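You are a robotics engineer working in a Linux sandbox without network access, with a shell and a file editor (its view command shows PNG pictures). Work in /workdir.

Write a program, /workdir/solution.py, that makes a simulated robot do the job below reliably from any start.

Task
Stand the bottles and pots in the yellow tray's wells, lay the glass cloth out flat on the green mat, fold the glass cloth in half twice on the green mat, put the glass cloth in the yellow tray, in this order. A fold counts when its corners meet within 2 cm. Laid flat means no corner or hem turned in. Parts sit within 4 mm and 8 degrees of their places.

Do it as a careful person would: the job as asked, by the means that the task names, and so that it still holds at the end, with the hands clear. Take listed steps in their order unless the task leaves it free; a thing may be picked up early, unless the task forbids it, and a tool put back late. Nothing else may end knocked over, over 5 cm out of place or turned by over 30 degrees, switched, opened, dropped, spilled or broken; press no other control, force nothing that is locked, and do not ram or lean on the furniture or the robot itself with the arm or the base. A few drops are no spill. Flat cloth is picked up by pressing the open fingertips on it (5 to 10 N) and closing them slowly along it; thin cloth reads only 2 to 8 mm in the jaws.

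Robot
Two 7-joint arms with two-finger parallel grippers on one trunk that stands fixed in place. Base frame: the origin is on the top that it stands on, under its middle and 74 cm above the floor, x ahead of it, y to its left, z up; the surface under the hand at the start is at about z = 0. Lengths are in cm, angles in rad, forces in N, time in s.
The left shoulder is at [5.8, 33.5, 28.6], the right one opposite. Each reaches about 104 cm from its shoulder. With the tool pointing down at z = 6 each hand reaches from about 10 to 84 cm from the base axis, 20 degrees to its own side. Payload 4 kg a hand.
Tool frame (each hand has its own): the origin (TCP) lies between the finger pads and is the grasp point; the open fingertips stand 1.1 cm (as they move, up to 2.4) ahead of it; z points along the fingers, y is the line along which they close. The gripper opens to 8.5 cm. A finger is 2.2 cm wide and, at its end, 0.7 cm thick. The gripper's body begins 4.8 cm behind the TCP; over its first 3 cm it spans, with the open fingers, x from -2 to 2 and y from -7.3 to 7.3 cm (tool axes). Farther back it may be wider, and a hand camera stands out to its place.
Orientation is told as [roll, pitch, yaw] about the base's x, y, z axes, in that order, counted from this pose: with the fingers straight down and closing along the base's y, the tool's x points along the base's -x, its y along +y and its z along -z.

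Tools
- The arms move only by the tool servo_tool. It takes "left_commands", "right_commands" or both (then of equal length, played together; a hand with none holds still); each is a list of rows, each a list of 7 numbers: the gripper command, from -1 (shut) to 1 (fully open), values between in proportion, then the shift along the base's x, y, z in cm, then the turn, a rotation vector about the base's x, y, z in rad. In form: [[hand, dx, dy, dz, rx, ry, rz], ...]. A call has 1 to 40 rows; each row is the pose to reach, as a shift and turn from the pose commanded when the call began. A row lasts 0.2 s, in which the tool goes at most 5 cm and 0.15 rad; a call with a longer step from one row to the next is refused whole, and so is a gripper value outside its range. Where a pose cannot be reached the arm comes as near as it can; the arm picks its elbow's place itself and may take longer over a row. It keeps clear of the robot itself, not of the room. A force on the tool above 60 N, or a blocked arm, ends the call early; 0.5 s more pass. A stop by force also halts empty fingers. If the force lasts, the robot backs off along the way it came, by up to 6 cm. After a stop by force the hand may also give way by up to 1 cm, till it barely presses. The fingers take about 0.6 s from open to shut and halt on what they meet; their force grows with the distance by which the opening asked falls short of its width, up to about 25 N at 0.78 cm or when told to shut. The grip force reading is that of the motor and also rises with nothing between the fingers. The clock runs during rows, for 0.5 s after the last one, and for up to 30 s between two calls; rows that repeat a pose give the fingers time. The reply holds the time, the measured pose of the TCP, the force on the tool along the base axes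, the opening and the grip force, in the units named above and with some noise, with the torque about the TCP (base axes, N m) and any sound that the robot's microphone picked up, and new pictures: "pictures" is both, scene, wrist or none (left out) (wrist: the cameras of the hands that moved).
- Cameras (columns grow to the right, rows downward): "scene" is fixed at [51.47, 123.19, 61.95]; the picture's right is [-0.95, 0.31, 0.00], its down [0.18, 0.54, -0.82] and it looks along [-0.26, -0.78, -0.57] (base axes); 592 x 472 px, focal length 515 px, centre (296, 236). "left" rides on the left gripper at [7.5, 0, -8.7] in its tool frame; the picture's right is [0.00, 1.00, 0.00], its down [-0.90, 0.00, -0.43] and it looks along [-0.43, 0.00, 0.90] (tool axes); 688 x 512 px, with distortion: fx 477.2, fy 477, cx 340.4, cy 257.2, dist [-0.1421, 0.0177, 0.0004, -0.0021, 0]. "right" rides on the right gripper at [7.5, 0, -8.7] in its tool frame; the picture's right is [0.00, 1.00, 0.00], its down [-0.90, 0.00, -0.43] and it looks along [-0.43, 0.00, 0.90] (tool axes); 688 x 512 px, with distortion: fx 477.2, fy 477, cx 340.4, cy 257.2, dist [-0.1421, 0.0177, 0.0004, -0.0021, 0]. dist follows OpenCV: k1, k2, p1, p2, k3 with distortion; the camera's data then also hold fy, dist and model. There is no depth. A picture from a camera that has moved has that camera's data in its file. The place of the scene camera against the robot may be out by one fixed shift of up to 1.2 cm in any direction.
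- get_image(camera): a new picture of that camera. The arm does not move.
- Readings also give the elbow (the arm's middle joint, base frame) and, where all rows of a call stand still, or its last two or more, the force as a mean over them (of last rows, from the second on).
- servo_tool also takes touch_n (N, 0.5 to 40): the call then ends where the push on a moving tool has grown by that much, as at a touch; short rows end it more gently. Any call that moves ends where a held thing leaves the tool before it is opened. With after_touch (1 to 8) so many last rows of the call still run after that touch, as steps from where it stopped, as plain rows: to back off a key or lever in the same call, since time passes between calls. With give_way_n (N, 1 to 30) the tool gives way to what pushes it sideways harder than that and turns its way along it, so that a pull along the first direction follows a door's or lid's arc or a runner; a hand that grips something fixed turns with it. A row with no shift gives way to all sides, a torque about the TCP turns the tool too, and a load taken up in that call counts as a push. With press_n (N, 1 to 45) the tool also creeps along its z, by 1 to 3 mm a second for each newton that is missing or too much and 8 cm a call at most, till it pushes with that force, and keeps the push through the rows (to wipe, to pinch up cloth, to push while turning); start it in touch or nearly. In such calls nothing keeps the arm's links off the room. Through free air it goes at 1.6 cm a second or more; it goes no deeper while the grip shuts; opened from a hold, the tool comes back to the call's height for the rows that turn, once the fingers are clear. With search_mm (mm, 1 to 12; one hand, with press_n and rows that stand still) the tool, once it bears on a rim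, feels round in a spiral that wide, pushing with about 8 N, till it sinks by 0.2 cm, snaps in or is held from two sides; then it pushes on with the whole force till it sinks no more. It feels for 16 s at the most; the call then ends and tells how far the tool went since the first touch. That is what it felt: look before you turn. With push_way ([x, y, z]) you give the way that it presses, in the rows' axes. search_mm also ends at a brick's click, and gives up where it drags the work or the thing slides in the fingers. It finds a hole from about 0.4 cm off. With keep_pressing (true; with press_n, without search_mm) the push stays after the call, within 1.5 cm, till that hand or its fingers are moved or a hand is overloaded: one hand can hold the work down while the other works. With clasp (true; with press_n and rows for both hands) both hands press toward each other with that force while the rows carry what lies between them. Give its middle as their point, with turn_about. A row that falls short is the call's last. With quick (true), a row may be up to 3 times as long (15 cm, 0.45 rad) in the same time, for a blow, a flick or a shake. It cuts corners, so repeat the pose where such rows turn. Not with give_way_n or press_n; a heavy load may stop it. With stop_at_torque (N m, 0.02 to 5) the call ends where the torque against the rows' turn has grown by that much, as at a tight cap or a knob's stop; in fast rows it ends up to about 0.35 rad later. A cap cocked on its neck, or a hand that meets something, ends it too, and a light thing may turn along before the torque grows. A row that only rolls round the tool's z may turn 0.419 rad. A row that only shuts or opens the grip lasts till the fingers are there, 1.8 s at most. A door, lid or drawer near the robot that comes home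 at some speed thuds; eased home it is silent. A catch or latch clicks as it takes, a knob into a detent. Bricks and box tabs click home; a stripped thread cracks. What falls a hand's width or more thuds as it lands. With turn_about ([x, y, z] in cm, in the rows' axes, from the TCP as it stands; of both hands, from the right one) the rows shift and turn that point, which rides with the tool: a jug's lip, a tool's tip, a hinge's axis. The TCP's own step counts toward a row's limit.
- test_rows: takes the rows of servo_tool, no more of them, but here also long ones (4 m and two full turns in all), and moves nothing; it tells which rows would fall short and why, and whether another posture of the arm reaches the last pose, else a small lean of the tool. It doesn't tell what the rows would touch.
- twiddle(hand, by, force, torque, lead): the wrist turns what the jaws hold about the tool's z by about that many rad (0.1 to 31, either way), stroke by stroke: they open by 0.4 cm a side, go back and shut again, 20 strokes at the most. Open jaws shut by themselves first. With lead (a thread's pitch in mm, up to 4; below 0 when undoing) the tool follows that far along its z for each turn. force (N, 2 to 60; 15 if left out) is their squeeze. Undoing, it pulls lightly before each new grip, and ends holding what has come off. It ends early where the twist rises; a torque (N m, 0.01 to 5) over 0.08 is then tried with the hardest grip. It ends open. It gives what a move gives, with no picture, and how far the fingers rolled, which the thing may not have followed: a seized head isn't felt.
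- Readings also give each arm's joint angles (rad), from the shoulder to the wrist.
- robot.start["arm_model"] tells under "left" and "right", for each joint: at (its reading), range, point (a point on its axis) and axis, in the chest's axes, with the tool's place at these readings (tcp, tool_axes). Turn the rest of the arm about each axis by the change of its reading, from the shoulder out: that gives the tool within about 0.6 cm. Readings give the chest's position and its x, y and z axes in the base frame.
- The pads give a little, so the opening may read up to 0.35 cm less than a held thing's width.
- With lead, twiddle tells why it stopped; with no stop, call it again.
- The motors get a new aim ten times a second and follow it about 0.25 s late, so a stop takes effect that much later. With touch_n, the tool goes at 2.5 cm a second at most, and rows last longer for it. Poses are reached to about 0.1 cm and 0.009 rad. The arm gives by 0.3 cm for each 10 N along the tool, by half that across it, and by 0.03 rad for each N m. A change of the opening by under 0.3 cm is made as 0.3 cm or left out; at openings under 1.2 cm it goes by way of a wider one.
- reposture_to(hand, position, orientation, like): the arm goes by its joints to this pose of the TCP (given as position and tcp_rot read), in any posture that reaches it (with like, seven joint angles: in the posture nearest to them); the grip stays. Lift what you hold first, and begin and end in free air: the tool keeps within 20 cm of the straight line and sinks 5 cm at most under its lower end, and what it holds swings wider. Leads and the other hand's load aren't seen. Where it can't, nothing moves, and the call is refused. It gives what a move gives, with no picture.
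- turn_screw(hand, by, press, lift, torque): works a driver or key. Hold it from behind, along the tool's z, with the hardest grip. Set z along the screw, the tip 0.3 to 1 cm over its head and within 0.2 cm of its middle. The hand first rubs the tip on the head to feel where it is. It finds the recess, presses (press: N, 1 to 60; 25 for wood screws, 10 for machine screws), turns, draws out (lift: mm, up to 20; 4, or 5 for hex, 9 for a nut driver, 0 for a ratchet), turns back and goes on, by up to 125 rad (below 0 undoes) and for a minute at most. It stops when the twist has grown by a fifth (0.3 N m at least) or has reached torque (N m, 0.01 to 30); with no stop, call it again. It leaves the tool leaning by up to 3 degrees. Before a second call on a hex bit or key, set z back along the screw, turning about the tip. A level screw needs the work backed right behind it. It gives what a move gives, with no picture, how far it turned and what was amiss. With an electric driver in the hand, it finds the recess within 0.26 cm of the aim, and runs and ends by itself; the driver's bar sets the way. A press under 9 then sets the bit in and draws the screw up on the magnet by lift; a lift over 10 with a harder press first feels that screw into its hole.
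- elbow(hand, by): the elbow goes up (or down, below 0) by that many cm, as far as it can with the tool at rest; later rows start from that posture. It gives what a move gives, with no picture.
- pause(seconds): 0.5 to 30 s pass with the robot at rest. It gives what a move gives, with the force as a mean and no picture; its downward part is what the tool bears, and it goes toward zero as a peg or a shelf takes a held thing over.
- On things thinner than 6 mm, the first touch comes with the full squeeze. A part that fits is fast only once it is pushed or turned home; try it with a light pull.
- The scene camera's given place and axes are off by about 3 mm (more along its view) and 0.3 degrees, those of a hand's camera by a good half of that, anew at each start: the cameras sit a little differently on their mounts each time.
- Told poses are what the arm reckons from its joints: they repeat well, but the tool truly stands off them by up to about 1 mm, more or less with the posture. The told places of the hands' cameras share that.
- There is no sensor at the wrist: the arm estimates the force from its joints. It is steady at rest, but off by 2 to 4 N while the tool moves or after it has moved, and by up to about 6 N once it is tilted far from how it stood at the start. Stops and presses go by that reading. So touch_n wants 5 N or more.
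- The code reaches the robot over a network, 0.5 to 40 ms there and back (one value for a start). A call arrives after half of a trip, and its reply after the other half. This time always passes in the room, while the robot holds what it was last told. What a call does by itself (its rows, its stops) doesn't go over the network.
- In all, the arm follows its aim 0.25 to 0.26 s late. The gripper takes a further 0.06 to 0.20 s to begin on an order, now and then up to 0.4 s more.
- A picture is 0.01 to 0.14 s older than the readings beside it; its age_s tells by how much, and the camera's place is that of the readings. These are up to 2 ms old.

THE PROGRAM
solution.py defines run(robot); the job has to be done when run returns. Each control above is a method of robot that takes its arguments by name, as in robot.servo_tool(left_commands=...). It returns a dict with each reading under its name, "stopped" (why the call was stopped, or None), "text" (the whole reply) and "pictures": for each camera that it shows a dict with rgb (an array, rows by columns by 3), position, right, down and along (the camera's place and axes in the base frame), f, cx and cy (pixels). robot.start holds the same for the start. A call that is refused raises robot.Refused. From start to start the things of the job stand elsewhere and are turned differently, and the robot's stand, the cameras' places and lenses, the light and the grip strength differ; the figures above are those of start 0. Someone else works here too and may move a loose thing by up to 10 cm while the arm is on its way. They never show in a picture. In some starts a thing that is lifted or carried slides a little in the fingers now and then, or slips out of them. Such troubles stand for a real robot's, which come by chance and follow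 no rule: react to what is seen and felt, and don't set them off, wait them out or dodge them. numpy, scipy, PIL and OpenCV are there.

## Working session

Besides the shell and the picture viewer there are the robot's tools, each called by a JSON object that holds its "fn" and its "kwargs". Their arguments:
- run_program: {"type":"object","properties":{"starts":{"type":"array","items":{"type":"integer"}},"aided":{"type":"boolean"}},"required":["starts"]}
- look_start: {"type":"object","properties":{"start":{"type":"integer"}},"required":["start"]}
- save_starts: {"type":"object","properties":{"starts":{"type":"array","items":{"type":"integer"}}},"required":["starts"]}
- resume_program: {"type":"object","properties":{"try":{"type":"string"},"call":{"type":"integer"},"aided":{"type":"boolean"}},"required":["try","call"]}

Start 0 reads:
time: 0.0
left_position: [44.56, 62.95, 30.1]
left_tcp_rot: [0.0, 0.0, 0.0]
left_force: [0.0, 0.0, 0.0]
left_wrist_torque: [0.0, 0.0, 0.0]
left_opening: 8.5
left_finger_force: 0.2
left_joint angles: [-0.421, 0.449, 0.389, 1.323, -0.168, 1.403, -2.337]
left_elbow: [22.58, 41.11, 66.4]
right_position: [37.51, 3.07, 34.35]
right_tcp_rot: [0.0, -0.002, 0.0]
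right_force: [0.0, 0.0, 0.0]
right_wrist_torque: [0.0, 0.0, 0.0]
right_opening: 8.5
right_finger_force: 0.0
right_joint angles: [0.887, 0.401, 0.056, 1.234, -0.021, 1.506, 2.309]
right_elbow: [16.81, -20.6, 67.3]
chest position: [0.01, 0.0, 28.57]
chest axes: [[1.0, -0.0002, 0.0], [0.0002, 1.0, 0.0], [0.0, 0.0, 1.0]]
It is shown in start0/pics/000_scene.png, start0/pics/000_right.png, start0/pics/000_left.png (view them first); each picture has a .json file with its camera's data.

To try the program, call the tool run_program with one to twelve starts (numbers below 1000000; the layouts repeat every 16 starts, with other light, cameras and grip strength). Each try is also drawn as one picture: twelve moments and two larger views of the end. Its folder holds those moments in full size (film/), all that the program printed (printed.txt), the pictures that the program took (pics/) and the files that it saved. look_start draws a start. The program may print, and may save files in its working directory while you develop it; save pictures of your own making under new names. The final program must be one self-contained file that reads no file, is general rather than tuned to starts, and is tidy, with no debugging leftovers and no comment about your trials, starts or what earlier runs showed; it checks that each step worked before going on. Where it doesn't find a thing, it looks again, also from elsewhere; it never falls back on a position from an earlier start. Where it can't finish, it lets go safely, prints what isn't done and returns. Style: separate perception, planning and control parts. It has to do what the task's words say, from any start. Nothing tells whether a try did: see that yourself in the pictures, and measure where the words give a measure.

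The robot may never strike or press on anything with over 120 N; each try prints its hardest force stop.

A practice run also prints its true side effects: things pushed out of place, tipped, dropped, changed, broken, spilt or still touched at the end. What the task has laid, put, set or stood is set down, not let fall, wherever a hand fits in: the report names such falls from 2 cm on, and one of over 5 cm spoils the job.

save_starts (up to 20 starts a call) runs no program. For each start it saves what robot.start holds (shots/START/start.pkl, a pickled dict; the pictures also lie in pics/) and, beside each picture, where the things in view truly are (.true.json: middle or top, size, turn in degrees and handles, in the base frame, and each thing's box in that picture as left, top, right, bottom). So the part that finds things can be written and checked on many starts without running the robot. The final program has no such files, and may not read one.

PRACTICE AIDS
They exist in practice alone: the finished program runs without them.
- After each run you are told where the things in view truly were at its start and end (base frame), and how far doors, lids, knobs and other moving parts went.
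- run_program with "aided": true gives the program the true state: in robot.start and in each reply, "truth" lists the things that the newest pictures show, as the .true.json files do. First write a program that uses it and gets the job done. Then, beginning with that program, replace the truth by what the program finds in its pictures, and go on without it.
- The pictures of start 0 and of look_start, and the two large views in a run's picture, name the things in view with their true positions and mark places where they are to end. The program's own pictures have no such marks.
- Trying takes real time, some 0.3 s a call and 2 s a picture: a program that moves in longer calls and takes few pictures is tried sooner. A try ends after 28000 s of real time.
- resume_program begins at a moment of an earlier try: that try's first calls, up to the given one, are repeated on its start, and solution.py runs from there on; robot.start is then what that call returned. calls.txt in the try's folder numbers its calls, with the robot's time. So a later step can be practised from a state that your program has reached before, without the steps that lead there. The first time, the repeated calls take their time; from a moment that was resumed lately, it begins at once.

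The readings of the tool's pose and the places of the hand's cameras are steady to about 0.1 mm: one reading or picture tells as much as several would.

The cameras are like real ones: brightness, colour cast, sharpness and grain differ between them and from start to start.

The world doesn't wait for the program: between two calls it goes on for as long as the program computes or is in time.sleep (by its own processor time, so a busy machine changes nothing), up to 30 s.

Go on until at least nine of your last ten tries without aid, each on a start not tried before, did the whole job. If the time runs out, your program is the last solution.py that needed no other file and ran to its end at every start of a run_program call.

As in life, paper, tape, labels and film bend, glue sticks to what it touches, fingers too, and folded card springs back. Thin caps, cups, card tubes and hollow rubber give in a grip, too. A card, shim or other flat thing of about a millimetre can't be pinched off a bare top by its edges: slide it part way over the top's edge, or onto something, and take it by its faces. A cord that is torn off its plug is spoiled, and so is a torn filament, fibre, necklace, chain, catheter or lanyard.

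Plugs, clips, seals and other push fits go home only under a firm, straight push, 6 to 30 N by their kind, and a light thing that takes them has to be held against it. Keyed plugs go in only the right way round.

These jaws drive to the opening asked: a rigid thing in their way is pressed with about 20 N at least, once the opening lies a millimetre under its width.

```bash
cd /workdir && ls -laR . | head -50 && cat start0/pics/*.json && nproc && free -g && python3 -c "import cv2, scipy, numpy; print(cv2.__version__, scipy.__version__, numpy.__version__)"; python3 --version; pip list 2>/dev/null
```

```text
.:
total 16
drwxr-xr-x  4 agent agent 4096 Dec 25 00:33 .
drwxr-xr-x 22 root  root  4096 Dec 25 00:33 ..
drwxr-xr-x  2 agent agent 4096 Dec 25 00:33 pics
drwxr-xr-x  3 agent agent 4096 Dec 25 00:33 start0

./pics:
total 8
drwxr-xr-x 2 agent agent 4096 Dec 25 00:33 .
drwxr-xr-x 4 agent agent 4096 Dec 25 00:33 ..

./start0:
total 12
drwxr-xr-x 3 agent agent 4096 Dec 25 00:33 .
drwxr-xr-x 4 agent agent 4096 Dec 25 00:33 ..
drwxr-xr-x 2 agent agent 4096 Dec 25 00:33 pics

./start0/pics:
total 1328
drwxr-xr-x 2 agent agent   4096 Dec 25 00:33 .
drwxr-xr-x 3 agent agent   4096 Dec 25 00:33 ..
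-rw-r--r-- 1 agent agent    269 Jan  1  1970 000_left.json
-rw-r--r-- 1 agent agent 393207 Jan  1  1970 000_left.png
-rw-r--r-- 1 agent agent    268 Jan  1  1970 000_right.json
-rw-r--r-- 1 agent agent 506289 Jan  1  1970 000_right.png
-rw-r--r-- 1 agent agent    195 Jan  1  1970 000_scene.json
-rw-r--r-- 1 agent agent 437192 Jan  1  1970 000_scene.png
{"position": [37.01, 62.88, 38.78], "right": [0.0005, 1.0, 0.0002], "down": [0.9026, -0.0005, 0.4304], "along": [0.4304, -0.0, -0.9026], "f": 477.2, "cx": 340.4, "cy": 257.2, "fy": 477.0, "dist": [-0.1421, 0.0177, 0.0004, -0.0021, 0], "model": "radial", "age_s": 0.048}{"position": [29.94, 3.06, 43.12], "right": [0.0006, 1.0, 0.0004], "down": [0.9019, -0.0007, 0.432], "along": [0.432, 0.0002, -0.9019], "f": 477.2, "cx": 340.4, "cy": 257.2, "fy": 477.0, "dist": [-0.1421, 0.0177, 0.0004, -0.0021, 0], "model": "radial", "age_s": 0.033}{"position": [51.47, 123.19, 61.95], "right": [-0.9497, 0.3131, 0.0], "down": [0.1779, 0.5395, -0.823], "along": [-0.2577, -0.7816, -0.5681], "f": 514.9, "cx": 296.0, "cy": 236.0, "age_s": 0.036}2
               total        used        free      shared  buff/cache   available
Mem:               3           0           3           0           0           3
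Swap:              0           0           0
4.12.0 1.16.1 2.3.5
Python 3.13.15
```

View /workdir/start0/pics/000_scene.png

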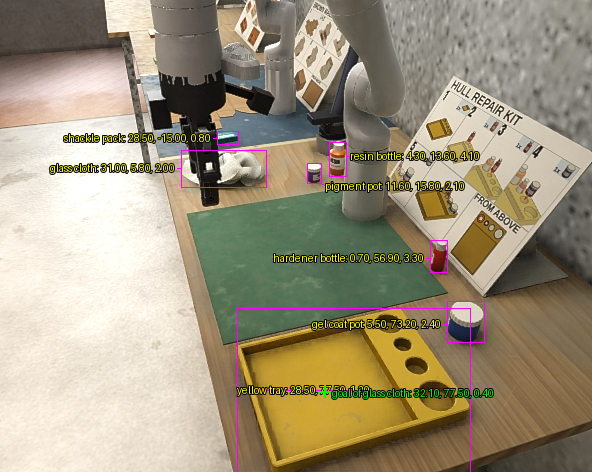

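View /workdir/start0/pics/000_right.png

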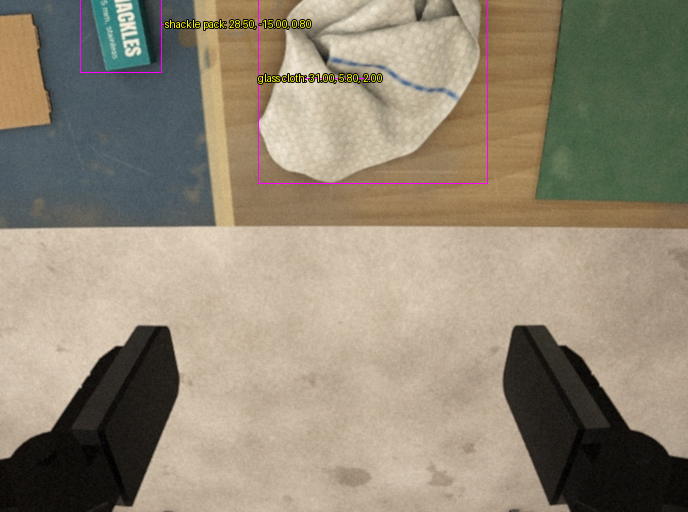

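View /workdir/start0/pics/000_left.png

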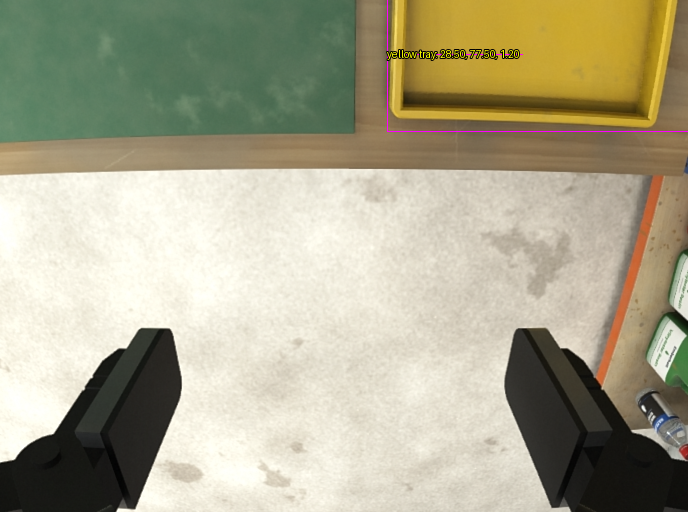

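{"fn": "save_starts", "kwargs": {"starts": [0,1,2,3,4,5,6,7,8,9,10,11,12,13,14,15]}}

```text
shots/0: start.pkl, pics/000_scene.true.json, pics/000_right.true.json, pics/000_left.true.json
shots/1: start.pkl, pics/000_scene.true.json, pics/000_right.true.json, pics/000_left.true.json
shots/2: start.pkl, pics/000_scene.true.json, pics/000_right.true.json, pics/000_left.true.json
shots/3: start.pkl, pics/000_scene.true.json, pics/000_right.true.json, pics/000_left.true.json
shots/4: start.pkl, pics/000_scene.true.json, pics/000_right.true.json, pics/000_left.true.json
shots/5: start.pkl, pics/000_scene.true.json, pics/000_right.true.json, pics/000_left.true.json
shots/6: start.pkl, pics/000_scene.true.json, pics/000_right.true.json, pics/000_left.true.json
shots/7: start.pkl, pics/000_scene.true.json, pics/000_right.true.json, pics/000_left.true.json
shots/8: start.pkl, pics/000_scene.true.json, pics/000_right.true.json, pics/000_left.true.json
shots/9: start.pkl, pics/000_scene.true.json, pics/000_right.true.json, pics/000_left.true.json
shots/10: start.pkl, pics/000_scene.true.json, pics/000_right.true.json, pics/000_left.true.json
shots/11: start.pkl, pics/000_scene.true.json, pics/000_right.true.json, pics/000_left.true.json
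shots/12: start.pkl, pics/000_scene.true.json, pics/000_right.true.json, pics/000_left.true.json
shots/13: start.pkl, pics/000_scene.true.json, pics/000_right.true.json, pics/000_left.true.json
shots/14: start.pkl, pics/000_scene.true.json, pics/000_right.true.json, pics/000_left.true.json
shots/15: start.pkl, pics/000_scene.true.json, pics/000_right.true.json, pics/000_left.true.json
```

```bash
cd /workdir && ls shots/0 shots/0/pics && cat shots/0/pics/000_scene.true.json && echo && cat shots/0/pics/000_right.true.json && python3 -c "
import pickle
d=pickle.load(open('shots/0/start.pkl','rb'))
for k,v in d.items():
    if k=='pictures':
        for c,p in v.items():
            print(c,{a:(b if a!='rgb' else b.shape) for a,b in p.items()})
    else: print(k,':',v)
"
python3 -c "
from PIL import Image
for b in range(4):
    im=Image.new('RGB',(592*2,472*2))
    for i in range(4):
        im.paste(Image.open(f'/workdir/shots/{b*4+i}/pics/000_scene.png'),((i%2)*592,(i//2)*472))
    im.save(f'/tmp/m{b}.png')
"
```

```text
shots/0:
pics
start.pkl

shots/0/pics:
000_left.json
000_left.png
000_left.true.json
000_right.json
000_right.png
000_right.true.json
000_scene.json
000_scene.png
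000_scene.true.json
{"time_s": 0.0, "things": [{"name": "resin bottle", "centre": [4.3, 13.6, 4.1], "size": [4.2, 4.2, 8.2], "yaw": 131.0, "tilt": 0, "foot_top_z": [0.0, 8.2], "box": [329, 142, 346, 176]}, {"name": "hardener bottle", "centre": [0.7, 56.9, 3.3], "size": [2.6, 2.6, 6.5], "yaw": 13.0, "tilt": 0, "foot_top_z": [0.0, 6.5], "box": [430, 240, 447, 272]}, {"name": "pigment pot", "centre": [11.6, 15.8, 2.1], "size": [3.4, 3.4, 4.1], "yaw": -127.0, "tilt": 0, "foot_top_z": [0.0, 4.1], "box": [307, 163, 321, 183]}, {"name": "gel coat pot", "centre": [5.5, 73.2, 2.4], "size": [5.2, 5.2, 4.7], "yaw": -13.0, "tilt": 0, "foot_top_z": [0.0, 4.7], "box": [447, 301, 484, 342]}, {"name": "glass cloth", "centre": [31.0, 5.8, 2.0], "corners": [[39.9, 9.7, 0.8], [28.1, 14.0, 2.9], [23.4, 5.2, 1.5], [40.3, -3.0, 0.7]], "top_z": 6.1, "own_corners": [[25.6, 0.7, 0.9], [28.2, 13.8, 0.1], [24.0, 10.5, 3.4], [41.3, -0.9, 0.1]], "lies_open": 0.27, "box": [181, 150, 266, 187]}, {"name": "green mat", "top": [23.5, 43.0, 0.3], "size": [41.6, 41.6], "yaw": -90.0}, {"name": "yellow tray", "top": [32.1, 77.5, 0.4], "size": [19.6, 19.6], "yaw": -90.0}, {"name": "yellow tray", "centre": [28.5, 77.5, 1.2], "size": [21.6, 28.8, 2.4], "yaw": 90.0, "tilt": 0, "foot_top_z": [0.0, 2.4], "box": [237, 308, 470, 472]}, {"name": "shackle pack", "centre": [28.5, -15.0, 0.8], "size": [7.5, 4.0, 1.6], "yaw": 5.0, "tilt": 0, "foot_top_z": [0.0, 1.6], "box": [217, 131, 238, 144]}]}
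{"time_s": 0.0, "things": [{"name": "resin bottle", "centre": [4.3, 13.6, 4.1], "size": [4.2, 4.2, 8.2], "yaw": 131.0, "tilt": 0, "foot_top_z": [0.0, 8.2]}, {"name": "hardener bottle", "centre": [0.7, 56.9, 3.3], "size": [2.6, 2.6, 6.5], "yaw": 13.0, "tilt": 0, "foot_top_z": [0.0, 6.5]}, {"name": "pigment pot", "centre": [11.6, 15.8, 2.1], "size": [3.4, 3.4, 4.1], "yaw": -127.0, "tilt": 0, "foot_top_z": [0.0, 4.1]}, {"name": "gel coat pot", "centre": [5.5, 73.2, 2.4], "size": [5.2, 5.2, 4.7], "yaw": -13.0, "tilt": 0, "foot_top_z": [0.0, 4.7]}, {"name": "glass cloth", "centre": [31.0, 5.8, 2.0], "corners": [[39.9, 9.7, 0.8], [28.1, 14.0, 2.9], [23.4, 5.2, 1.5], [40.3, -3.0, 0.7]], "top_z": 6.1, "own_corners": [[25.6, 0.7, 0.9], [28.2, 13.8, 0.1], [24.0, 10.5, 3.4], [41.3, -0.9, 0.1]], "lies_open": 0.27, "box": [258, -27, 487, 183]}, {"name": "green mat", "top": [23.5, 43.0, 0.3], "size": [41.6, 41.6], "yaw": -90.0}, {"name": "yellow tray", "top": [32.1, 77.5, 0.4], "size": [19.6, 19.6], "yaw": -90.0}, {"name": "yellow tray", "centre": [28.5, 77.5, 1.2], "size": [21.6, 28.8, 2.4], "yaw": 90.0, "tilt": 0, "foot_top_z": [0.0, 2.4]}, {"name": "shackle pack", "centre": [28.5, -15.0, 0.8], "size": [7.5, 4.0, 1.6], "yaw": 5.0, "tilt": 0, "foot_top_z": [0.0, 1.6], "box": [80, -23, 161, 72]}]}stopped : None
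text : time: 0.0
left_position: [44.56, 62.95, 30.1]
left_tcp_rot: [0.0, 0.0, 0.0]
left_force: [0.0, 0.0, 0.0]
left_wrist_torque: [0.0, 0.0, 0.0]
left_opening: 8.5
left_finger_force: 0.2
left_joint angles: [-0.421, 0.449, 0.389, 1.323, -0.168, 1.403, -2.337]
left_elbow: [22.58, 41.11, 66.4]
right_position: [37.51, 3.07, 34.35]
right_tcp_rot: [0.0, -0.002, 0.0]
right_force: [0.0, 0.0, 0.0]
right_wrist_torque: [0.0, 0.0, 0.0]
right_opening: 8.5
right_finger_force: 0.0
right_joint angles: [0.887, 0.401, 0.056, 1.234, -0.021, 1.506, 2.309]
right_elbow: [16.81, -20.6, 67.3]
chest position: [0.01, 0.0, 28.57]
chest axes: [[1.0, -0.0002, 0.0], [0.0002, 1.0, 0.0], [0.0, 0.0, 1.0]]
time : 0.0
left_position : [44.56, 62.95, 30.1]
left_tcp_rot : [0.0, 0.0, 0.0]
left_force : [0.0, 0.0, 0.0]
left_wrist_torque : [0.0, 0.0, 0.0]
left_opening : 8.5
left_finger_force : 0.2
left_joint angles : [-0.421, 0.449, 0.389, 1.323, -0.168, 1.403, -2.337]
left_elbow : [22.58, 41.11, 66.4]
right_position : [37.51, 3.07, 34.35]
right_tcp_rot : [0.0, -0.002, 0.0]
right_force : [0.0, 0.0, 0.0]
right_wrist_torque : [0.0, 0.0, 0.0]
right_opening : 8.5
right_finger_force : 0.0
right_joint angles : [0.887, 0.401, 0.056, 1.234, -0.021, 1.506, 2.309]
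right_elbow : [16.81, -20.6, 67.3]
chest position : [0.01, 0.0, 28.57]
chest axes : [[1.0, -0.0002, 0.0], [0.0002, 1.0, 0.0], [0.0, 0.0, 1.0]]
scene {'position': array([ 51.47, 123.19,  61.95]), 'right': array([-0.9497,  0.3131,  0.    ]), 'down': array([ 0.1779,  0.5395, -0.823 ]), 'along': array([-0.2577, -0.7816, -0.5681]), 'f': 514.9, 'cx': 296.0, 'cy': 236.0, 'age_s': 0.036, 'rgb': (472, 592, 3)}
right {'position': array([29.94,  3.06, 43.12]), 'right': array([6.e-04, 1.e+00, 4.e-04]), 'down': array([ 9.019e-01, -7.000e-04,  4.320e-01]), 'along': array([ 4.320e-01,  2.000e-04, -9.019e-01]), 'f': 477.2, 'cx': 340.4, 'cy': 257.2, 'fy': 477.0, 'dist': array([-0.1421,  0.0177,  0.0004, -0.0021,  0.    ]), 'model': 'radial', 'age_s': 0.033, 'rgb': (512, 688, 3)}
left {'position': array([37.01, 62.88, 38.78]), 'right': array([5.e-04, 1.e+00, 2.e-04]), 'down': array([ 9.026e-01, -5.000e-04,  4.304e-01]), 'along': array([ 0.4304, -0.    , -0.9026]), 'f': 477.2, 'cx': 340.4, 'cy': 257.2, 'fy': 477.0, 'dist': array([-0.1421,  0.0177,  0.0004, -0.0021,  0.    ]), 'model': 'radial', 'age_s': 0.048, 'rgb': (512, 688, 3)}
arm_model : {'left': {'at': [-0.42132, 0.4482, 0.39008, 1.32279, -0.16773, 1.40237, -2.33717], 'range': [[-3.05433, 3.05433], [-2.19911, 2.19911], [-3.05433, 3.05433], [0.03491, 2.53073], [-3.05433, 3.05433], [-2.04204, 2.04204], [-3.05433, 3.05433]], 'point': [[6.0, 33.0, -12.83], [5.78, 33.49, 0.0], [13.84, 37.8, 18.96], [22.6, 41.08, 37.82], [37.29, 55.44, 34.23], [44.55, 62.95, 32.46], [44.56, 62.94, 15.71]], 'axis': [[0.0, 0.0, -1.0], [-0.409, 0.9125, 0.0], [0.3954, 0.1772, 0.9012], [-0.6909, 0.7039, 0.1648], [0.6837, 0.7103, -0.1672], [-0.7204, 0.6935, 0.0002], [0.0001, 0.0004, -1.0]], 'slides': [False, False, False, False, False, False, False], 'tcp': [44.56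, 62.95, 1.51], 'tool_axes': [[-1.0, 0.0001, -0.0001], [0.0001, 1.0, 0.0004], [0.0001, 0.0004, -1.0]]}, 'right': {'at': [0.8861, 0.40108, 0.05637, 1.23325, -0.02129, 1.50639, 2.30872], 'range': [[-3.05433, 3.05433], [-2.19911, 2.19911], [-3.05433, 3.05433], [0.03491, 2.53073], [-3.05433, 3.05433], [-2.04204, 2.04204], [-3.05433, 3.05433]], 'point': [[6.0, -33.0, -12.83], [6.42, -33.34, 0.0], [12.11, -27.38, 19.37], [16.83, -20.59, 38.73], [30.35, -4.77, 37.4], [37.45, 3.06, 36.73], [37.47, 3.08, 19.99]], 'axis': [[0.0, 0.0, 1.0], [-0.7746, 0.6325, 0.0], [-0.2469, -0.3024, -0.9206], [-0.7405, 0.6717, -0.022], [-0.6715, -0.7383, 0.063], [-0.7398, 0.6728, -0.0008], [-0.0016, -0.0005, 1.0]], 'slides': [False, False, False, False, False, False, False], 'tcp': [37.49, 3.09, 5.78], 'tool_axes': [[-1.0, 0.0002, -0.0016], [0.0002, 1.0, 0.0005], [0.0016, 0.0005, -1.0]]}}
```

View /tmp/m0.png

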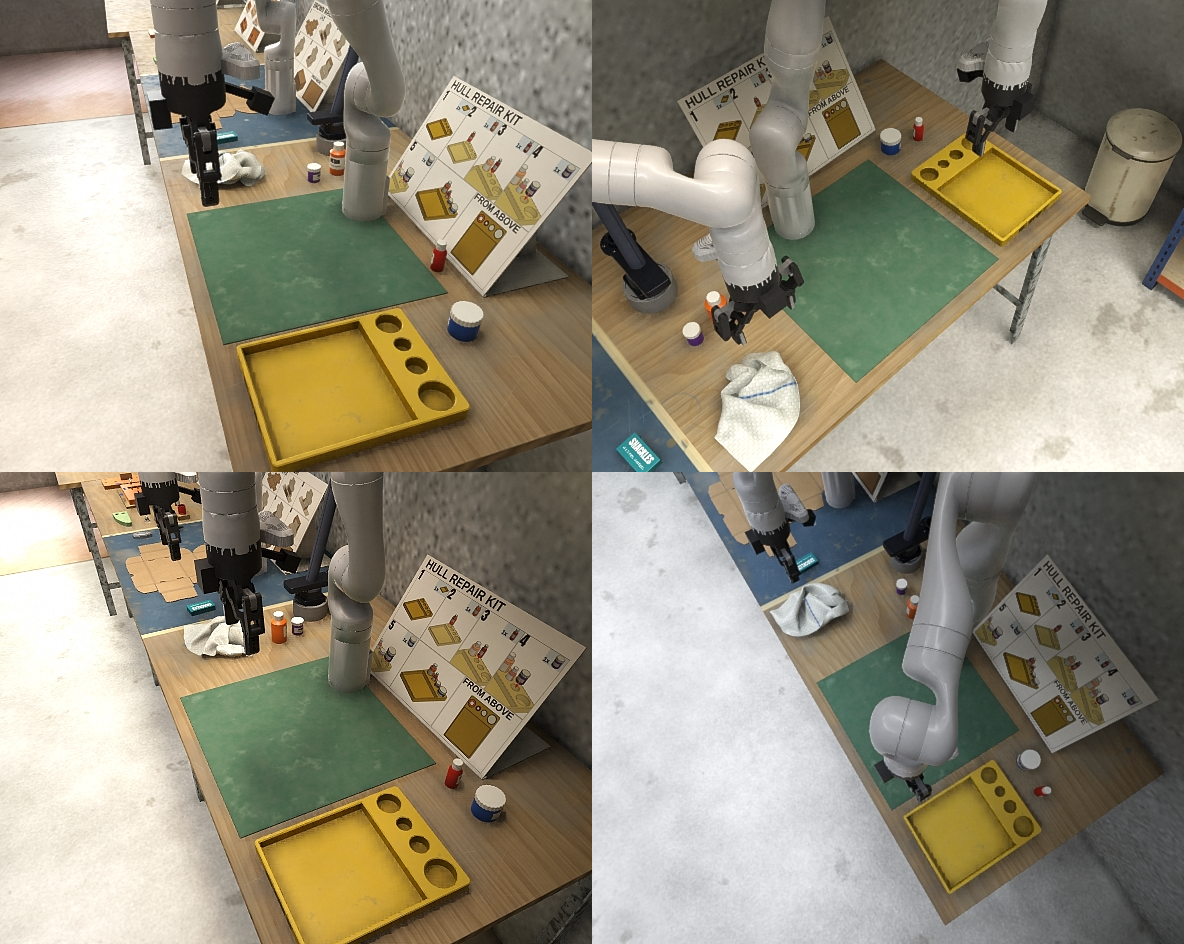

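View /tmp/m1.png

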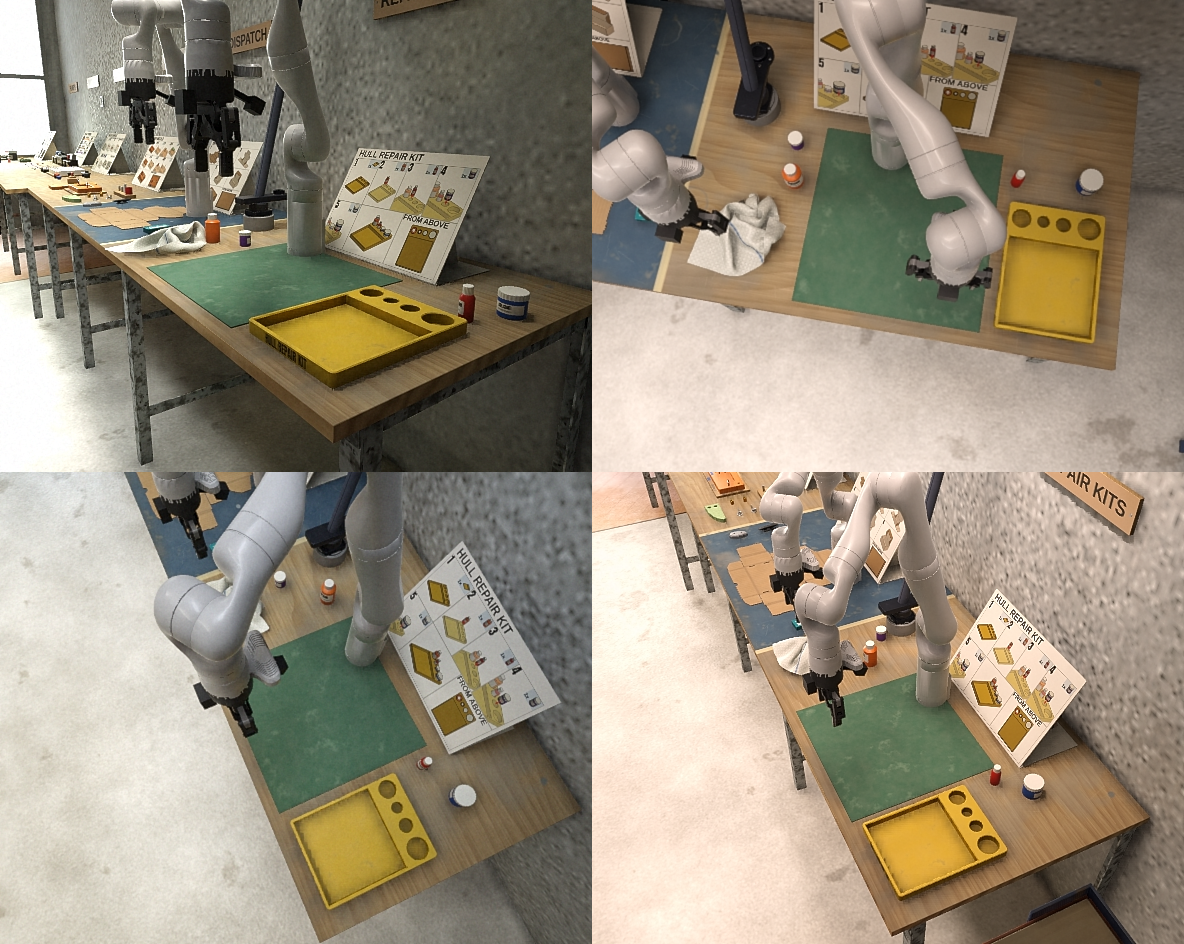

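View /tmp/m2.png

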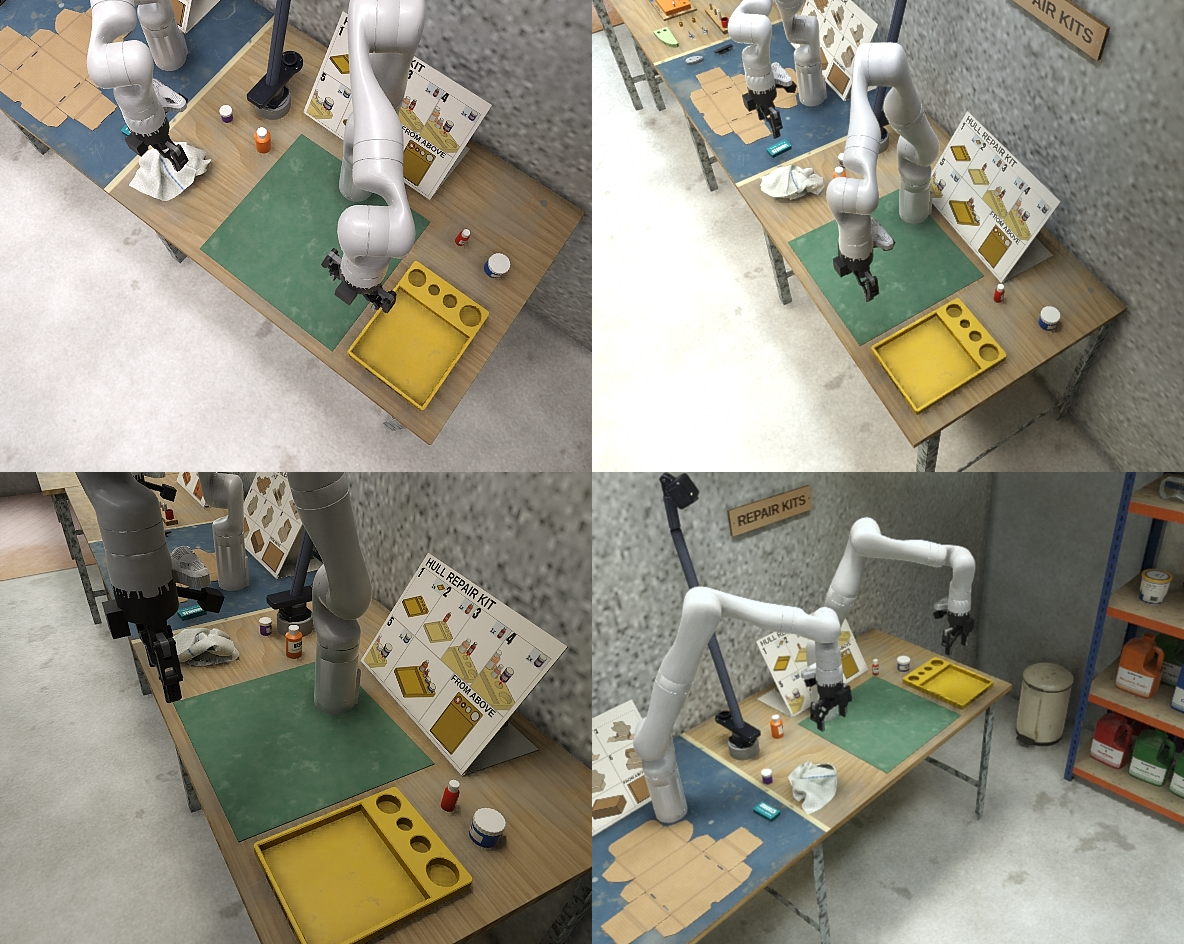

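View /tmp/m3.png

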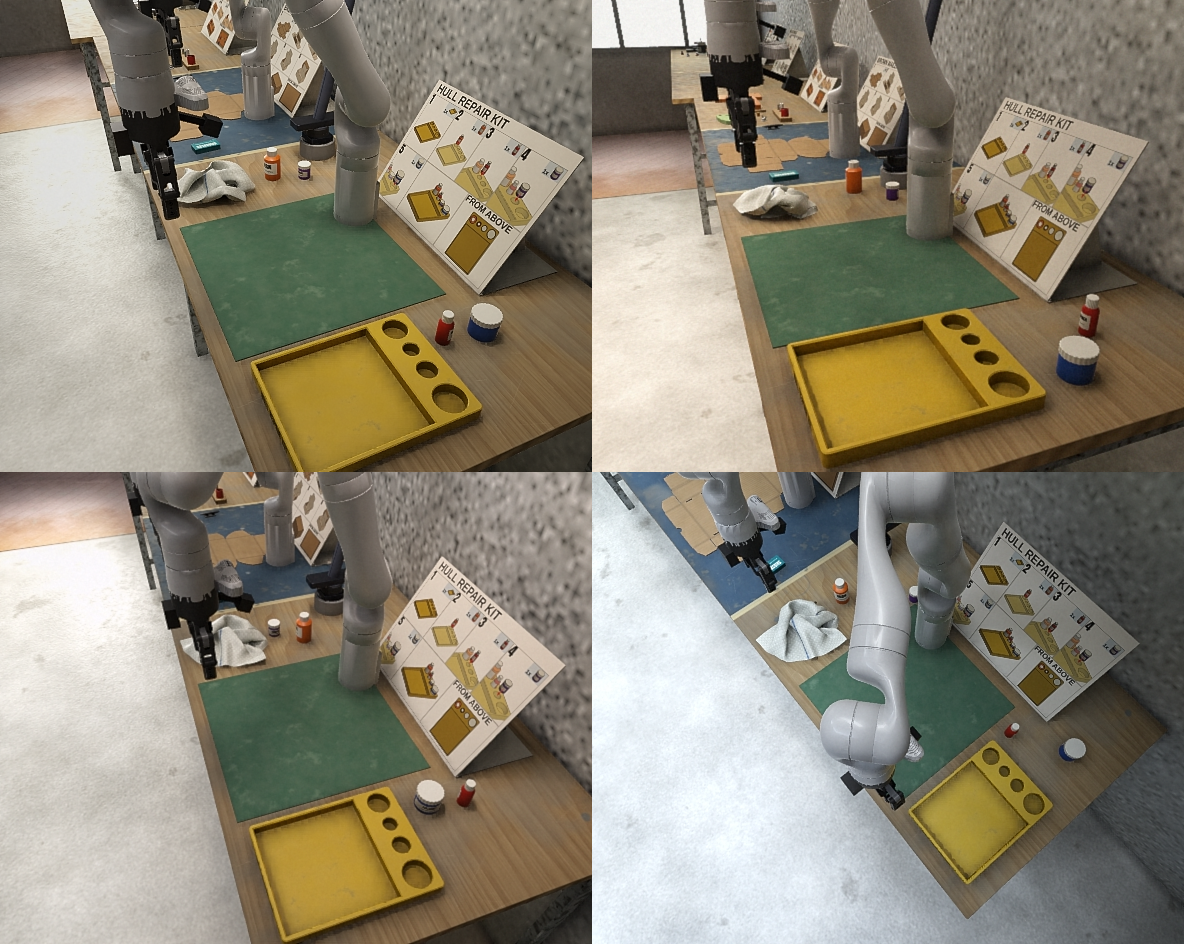

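```bash
cd /workdir && python3 -c "
import json,pickle
for s in range(16):
    d=pickle.load(open(f'shots/{s}/start.pkl','rb'))
    print('---',s,d['left_position'],d['right_position'],d['pictures']['scene']['position'],d['pictures']['scene']['f'],d['chest position'], d['arm_model']['left']['point'][0],d['arm_model']['right']['point'][0])
    for t in json.load(open(f'shots/{s}/pics/000_scene.true.json'))['things']:
        if t['name']=='glass cloth': print('   cloth',t['centre'],t['top_z'],t['own_corners'],t['lies_open'])
        else: print('  ',t['name'],t.get('centre',t.get('top')),t['size'],t['yaw'])
"
```

```text
--- 0 [44.56, 62.95, 30.1] [37.51, 3.07, 34.35] [ 51.47 123.19  61.95] 514.9 [0.01, 0.0, 28.57] [6.0, 33.0, -12.83] [6.0, -33.0, -12.83]
   resin bottle [4.3, 13.6, 4.1] [4.2, 4.2, 8.2] 131.0
   hardener bottle [0.7, 56.9, 3.3] [2.6, 2.6, 6.5] 13.0
   pigment pot [11.6, 15.8, 2.1] [3.4, 3.4, 4.1] -127.0
   gel coat pot [5.5, 73.2, 2.4] [5.2, 5.2, 4.7] -13.0
   cloth [31.0, 5.8, 2.0] 6.1 [[25.6, 0.7, 0.9], [28.2, 13.8, 0.1], [24.0, 10.5, 3.4], [41.3, -0.9, 0.1]] 0.27
   green mat [23.5, 43.0, 0.3] [41.6, 41.6] -90.0
   yellow tray [32.1, 77.5, 0.4] [19.6, 19.6] -90.0
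   yellow tray [28.5, 77.5, 1.2] [21.6, 28.8, 2.4] 90.0
   shackle pack [28.5, -15.0, 0.8] [7.5, 4.0, 1.6] 5.0
--- 1 [38.07, 58.75, 32.11] [37.15, 5.97, 27.87] [ 87.55 -15.9  114.95] 648.4 [-0.0, 0.01, 28.59] [6.0, 33.0, -12.83] [6.0, -33.0, -12.83]
   resin bottle [14.8, 6.8, 4.1] [4.2, 4.2, 8.2] -178.0
   hardener bottle [5.7, 73.2, 3.3] [2.6, 2.6, 6.5] -74.0
   pigment pot [15.4, 0.3, 2.1] [3.4, 3.4, 4.1] -79.0
   gel coat pot [3.6, 65.6, 2.4] [5.2, 5.2, 4.7] -173.0
   cloth [33.6, 1.9, 2.0] 5.8 [[30.5, -3.0, 1.8], [30.4, 8.2, 1.0], [27.1, 5.4, 2.8], [44.3, -7.6, 0.2]] 0.25
   green mat [23.5, 38.0, 0.3] [41.6, 41.6] -90.0
   yellow tray [32.1, 72.5, 0.4] [19.6, 19.6] -90.0
   yellow tray [28.5, 72.5, 1.2] [21.6, 28.8, 2.4] 90.0
   shackle pack [28.5, -20.0, 0.8] [7.5, 4.0, 1.6] 5.0
--- 2 [36.87, 50.77, 33.06] [37.37, 4.21, 28.42] [ 55.34 113.03  73.67] 486.7 [0.02, 0.0, 28.56] [6.0, 33.0, -12.83] [6.0, -33.0, -12.83]
   resin bottle [13.8, 9.3, 4.1] [4.2, 4.2, 8.2] -88.0
   hardener bottle [3.1, 69.5, 3.3] [2.6, 2.6, 6.5] -111.0
   pigment pot [7.8, 8.1, 2.1] [3.4, 3.4, 4.1] -157.0
   gel coat pot [1.6, 77.3, 2.4] [5.2, 5.2, 4.7] -120.0
   cloth [27.0, 3.9, 1.7] 5.7 [[19.3, 1.9, 2.7], [23.3, 13.7, 0.3], [24.7, 9.7, 1.8], [35.5, -8.6, 0.1]] 0.29
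   green mat [23.5, 43.0, 0.3] [41.6, 41.6] -90.0
   yellow tray [32.1, 77.5, 0.4] [19.6, 19.6] -90.0
   shackle pack [28.5, -15.0, 0.8] [7.5, 4.0, 1.6] 5.0Traceback (most recent call last):
  File "<string>", line 8, in <module>
    else: print('  ',t['name'],t.get('centre',t.get('top')),t['size'],t['yaw'])
                                                            ~^^^^^^^^
KeyError: 'size'
```

```bash
cd /workdir && python3 -c "
import json,pickle
for s in range(16):
    d=pickle.load(open(f'shots/{s}/start.pkl','rb'))
    print('---',s,d['left_position'],d['right_position'],d['pictures']['left']['f'],d['pictures']['left']['dist'][0],d['pictures']['right']['f'])
    o=[]
    for t in json.load(open(f'shots/{s}/pics/000_scene.true.json'))['things']:
        if t['name']=='glass cloth': o.append(('cloth',t['centre'],t['top_z'],t['lies_open']))
        elif 'size' not in t: o.append(t)
        elif 'bottle' in t['name'] or 'pot' in t['name']: o.append((t['name'][:3],t['centre'][:2]))
        else: o.append((t['name'][:3],t.get('centre',t.get('top'))[:2],t['yaw']))
    print(str(o).replace(' ',''))
"
python3 -c "
from PIL import Image
im=Image.open('/workdir/shots/0/pics/000_scene.png').crop((380,70,592,300)).resize((848,920),Image.LANCZOS); im.save('/tmp/a.png')
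"
```

```text
--- 0 [44.56, 62.95, 30.1] [37.51, 3.07, 34.35] 477.2 -0.1421 477.2
[('res',[4.3,13.6]),('har',[0.7,56.9]),('pig',[11.6,15.8]),('gel',[5.5,73.2]),('cloth',[31.0,5.8,2.0],6.1,0.27),('gre',[23.5,43.0],-90.0),('yel',[32.1,77.5],-90.0),('yel',[28.5,77.5],90.0),('sha',[28.5,-15.0],5.0)]
--- 1 [38.07, 58.75, 32.11] [37.15, 5.97, 27.87] 477.2 -0.1421 477.2
[('res',[14.8,6.8]),('har',[5.7,73.2]),('pig',[15.4,0.3]),('gel',[3.6,65.6]),('cloth',[33.6,1.9,2.0],5.8,0.25),('gre',[23.5,38.0],-90.0),('yel',[32.1,72.5],-90.0),('yel',[28.5,72.5],90.0),('sha',[28.5,-20.0],5.0)]
--- 2 [36.87, 50.77, 33.06] [37.37, 4.21, 28.42] 477.2 -0.1421 477.2
[('res',[13.8,9.3]),('har',[3.1,69.5]),('pig',[7.8,8.1]),('gel',[1.6,77.3]),('cloth',[27.0,3.9,1.7],5.7,0.29),('gre',[23.5,43.0],-90.0),('yel',[32.1,77.5],-90.0),('sha',[28.5,-15.0],5.0),{'name':'brownmailerrightinnerwall','centre':[32.0,-26.6,0.2],'handles':[[32.0,-24.3,0.2]],'moves':'turns','axis':[1.0,0.0,0.0],'pivot':[32.0,-29.7,0.2],'now':0.0,'shut_open':[90.0,0.0],'box':[161,115,198,131]},('yel',[28.5,77.5],90.0),{'name':'brownmailerrightwalltop','centre':[32.0,-30.0,0.2],'moves':'turns','axis':[1.0,0.0,0.0],'pivot':[32.0,-30.4,0.2],'now':0.0,'shut_open':[90.0,0.0],'box':[161,114,193,121]}]
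--- 3 [39.15, 58.57, 29.79] [37.44, 3.56, 27.97] 477.2 -0.1421 477.2
[('res',[8.4,17.4]),('har',[8.4,80.3]),('pig',[7.2,8.8]),('gel',[6.5,71.9]),('cloth',[32.7,0.8,1.8],5.6,0.29),('yel',[32.1,77.5],-90.0),('sha',[28.5,-15.0],5.0),('yel',[28.5,77.5],90.0),{'name':'brownmailerrightinnerwall','centre':[32.0,-26.6,0.2],'handles':[[32.0,-24.3,0.2]],'moves':'turns','axis':[1.0,0.0,0.0],'pivot':[32.0,-29.7,0.2],'now':0.0,'shut_open':[90.0,0.0],'box':[172,61,205,85]}]
--- 4 [44.0, 58.59, 26.32] [37.27, 4.99, 29.23] 477.2 -0.1421 477.2
[('res',[20.3,8.0]),('har',[9.9,84.8]),('pig',[14.9,17.2]),('gel',[1.2,88.1]),('cloth',[31.0,4.6,1.5],5.9,0.41),('gre',[23.5,43.0],-90.0),('yel',[32.1,77.5],-90.0),('sha',[28.5,-15.0],5.0),('yel',[28.5,77.5],90.0),{'name':'brownmailerrightinnerwall','centre':[32.0,-26.6,0.2],'handles':[[32.0,-24.3,0.2]],'moves':'turns','axis':[1.0,0.0,0.0],'pivot':[32.0,-29.7,0.2],'now':0.0,'shut_open':[90.0,0.0],'box':[116,222,152,230]}]
--- 5 [39.56, 48.65, 28.89] [37.57, 1.7, 28.91] 477.2 -0.1421 477.2
[('res',[16.9,12.1]),('har',[8.8,62.7]),('pig',[7.8,10.8]),('gel',[6.8,78.8]),('cloth',[30.2,3.5,1.7],5.5,0.28),('gre',[23.5,38.0],-90.0),('yel',[32.1,72.5],-90.0),('sha',[28.5,-20.0],5.0),('yel',[28.5,72.5],90.0),{'name':'brownmailerrightinnerwall','centre':[32.0,-31.6,0.2],'handles':[[32.0,-29.3,0.2]],'moves':'turns','axis':[1.0,0.0,0.0],'pivot':[32.0,-34.7,0.2],'now':0.0,'shut_open':[90.0,0.0],'box':[0,190,22,234]}]
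--- 6 [43.01, 45.67, 34.32] [37.45, 3.74, 29.53] 477.2 -0.1421 477.2
[('res',[7.4,14.0]),('har',[6.4,67.8]),('pig',[17.8,3.7]),('gel',[1.9,78.7]),('cloth',[33.0,5.2,1.7],5.6,0.34),('gre',[23.5,43.0],-90.0),('yel',[32.1,77.5],-90.0),('sha',[28.5,-15.0],5.0),{'name':'brownmailerrightinnerwall','centre':[32.0,-26.6,0.2],'handles':[[32.0,-24.3,0.2]],'moves':'turns','axis':[1.0,0.0,0.0],'pivot':[32.0,-29.7,0.2],'now':0.0,'shut_open':[90.0,0.0],'box':[187,39,218,60]}]
--- 7 [42.45, 48.12, 25.11] [36.98, 6.66, 23.99] 477.2 -0.1421 477.2
[('res',[16.3,11.8]),('har',[5.5,68.1]),('pig',[8.4,2.5]),('gel',[-1.5,75.0]),('cloth',[33.0,1.9,1.8],5.6,0.26),('gre',[23.5,43.0],-90.0),('yel',[32.1,77.5],-90.0),('sha',[28.5,-15.0],5.0),{'name':'brownmailerrightinnerwall','centre':[32.0,-26.6,0.2],'handles':[[32.0,-24.3,0.2]],'moves':'turns','axis':[1.0,0.0,0.0],'pivot':[32.0,-29.7,0.2],'now':0.0,'shut_open':[90.0,0.0],'box':[175,127,202,144]},('yel',[28.5,77.5],90.0)]
--- 8 [37.69, 52.16, 33.56] [37.59, 1.5, 28.37] 477.2 -0.1421 477.2
[('res',[11.9,6.4]),('har',[2.3,62.8]),('pig',[11.1,-7.1]),('gel',[3.3,73.3]),('cloth',[31.3,-8.6,2.0],5.3,0.25),('gre',[23.5,33.0],-90.0),('yel',[32.1,67.5],-90.0),('yel',[28.5,67.5],90.0),('sha',[28.5,-25.0],5.0)]
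--- 9 [42.55, 62.05, 25.72] [37.33, 4.87, 30.34] 477.2 -0.1421 477.2
[('res',[19.7,11.0]),('har',[4.2,72.3]),('pig',[13.6,3.0]),('gel',[-2.3,85.7]),('cloth',[31.0,3.0,2.1],6.1,0.23),('gre',[23.5,43.0],-90.0),('yel',[32.1,77.5],-90.0),('yel',[28.5,77.5],90.0),('sha',[28.5,-15.0],5.0),{'name':'brownmailerrightinnerwall','centre':[32.0,-26.6,0.2],'handles':[[32.0,-24.3,0.2]],'moves':'turns','axis':[1.0,0.0,0.0],'pivot':[32.0,-29.7,0.2],'now':0.0,'shut_open':[90.0,0.0],'box':[146,124,180,145]}]
--- 10 [44.78, 50.09, 31.67] [37.59, 1.5, 31.01] 477.2 -0.1421 477.2
[('res',[5.9,11.5]),('har',[2.1,68.6]),('pig',[8.2,-1.4]),('gel',[0.6,76.5]),('cloth',[26.4,0.5,2.3],7.0,0.24),('gre',[18.5,38.0],-90.0),('yel',[27.1,72.5],-90.0),('sha',[23.5,-20.0],5.0)]
--- 11 [40.74, 63.29, 27.42] [37.12, 6.29, 26.98] 477.2 -0.1421 477.2
[('res',[2.2,13.0]),('har',[2.0,65.3]),('pig',[17.8,-5.2]),('gel',[8.0,75.4]),('cloth',[29.2,3.0,1.8],5.2,0.25),('gre',[23.5,43.0],-90.0),('yel',[32.1,77.5],-90.0),('yel',[28.5,77.5],90.0),('sha',[28.5,-15.0],5.0),{'name':'brownmailerrightinnerwall','centre':[32.0,-26.6,0.2],'handles':[[32.0,-24.3,0.2]],'moves':'turns','axis':[1.0,0.0,0.0],'pivot':[32.0,-29.7,0.2],'now':0.0,'shut_open':[90.0,0.0],'box':[133,355,171,384]}]
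--- 12 [49.71, 51.68, 26.35] [37.47, 3.36, 32.61] 477.2 -0.1421 477.2
[('res',[16.7,8.4]),('har',[10.3,73.5]),('pig',[9.0,11.5]),('gel',[2.8,74.5]),('cloth',[31.7,8.0,1.9],5.9,0.29),('gre',[23.5,43.0],-90.0),('yel',[32.1,77.5],-90.0),('sha',[28.5,-15.0],5.0),('yel',[28.5,77.5],90.0),{'name':'brownmailerrightinnerwall','centre':[32.0,-26.6,0.2],'handles':[[32.0,-24.3,0.2]],'moves':'turns','axis':[1.0,0.0,0.0],'pivot':[32.0,-29.7,0.2],'now':0.0,'shut_open':[90.0,0.0],'box':[170,129,203,142]}]
--- 13 [43.77, 46.18, 24.91] [37.63, 0.26, 29.8] 477.2 -0.1421 477.2
[('res',[13.1,1.8]),('har',[-1.5,76.4]),('pig',[5.7,10.4]),('gel',[6.5,83.9]),('cloth',[33.6,8.7,2.0],5.8,0.23),('gre',[23.5,43.0],-90.0),('yel',[32.1,77.5],-90.0),('sha',[28.5,-15.0],5.0),{'name':'brownmailerrightinnerwall','centre':[32.0,-26.6,0.2],'handles':[[32.0,-24.3,0.2]],'moves':'turns','axis':[1.0,0.0,0.0],'pivot':[32.0,-29.7,0.2],'now':0.0,'shut_open':[90.0,0.0],'box':[155,163,192,173]},{'name':'brownmailerrightwalltop','centre':[32.0,-30.0,0.2],'moves':'turns','axis':[1.0,0.0,0.0],'pivot':[32.0,-30.4,0.2],'now':0.0,'shut_open':[90.0,0.0]},('yel',[28.5,77.5],90.0)]
--- 14 [43.61, 45.08, 25.84] [45.22, 8.62, 30.19] 477.2 -0.1421 477.2
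[('res',[13.0,12.8]),('har',[0.9,73.7]),('pig',[20.1,7.9]),('gel',[8.0,71.8]),('cloth',[32.5,8.6,1.7],5.4,0.33),('gre',[23.5,43.0],-90.0),('yel',[32.1,77.5],-90.0),('yel',[28.5,77.5],90.0)]
--- 15 [46.16, 59.44, 27.86] [37.32, 4.7, 24.67] 477.2 -0.1421 477.2
[('res',[18.2,7.1]),('har',[9.0,68.1]),('pig',[1.6,20.5]),('gel',[0.6,81.5]),('cloth',[32.5,8.6,1.7],5.4,0.33),('gre',[23.5,43.0],-90.0),('yel',[32.1,77.5],-90.0),('sha',[28.5,-15.0],5.0),('yel',[28.5,77.5],90.0),{'name':'brownmailerrightinnerwall','centre':[32.0,-26.6,0.2],'handles':[[32.0,-24.3,0.2]],'moves':'turns','axis':[1.0,0.0,0.0],'pivot':[32.0,-29.7,0.2],'now':0.0,'shut_open':[90.0,0.0]}]
```

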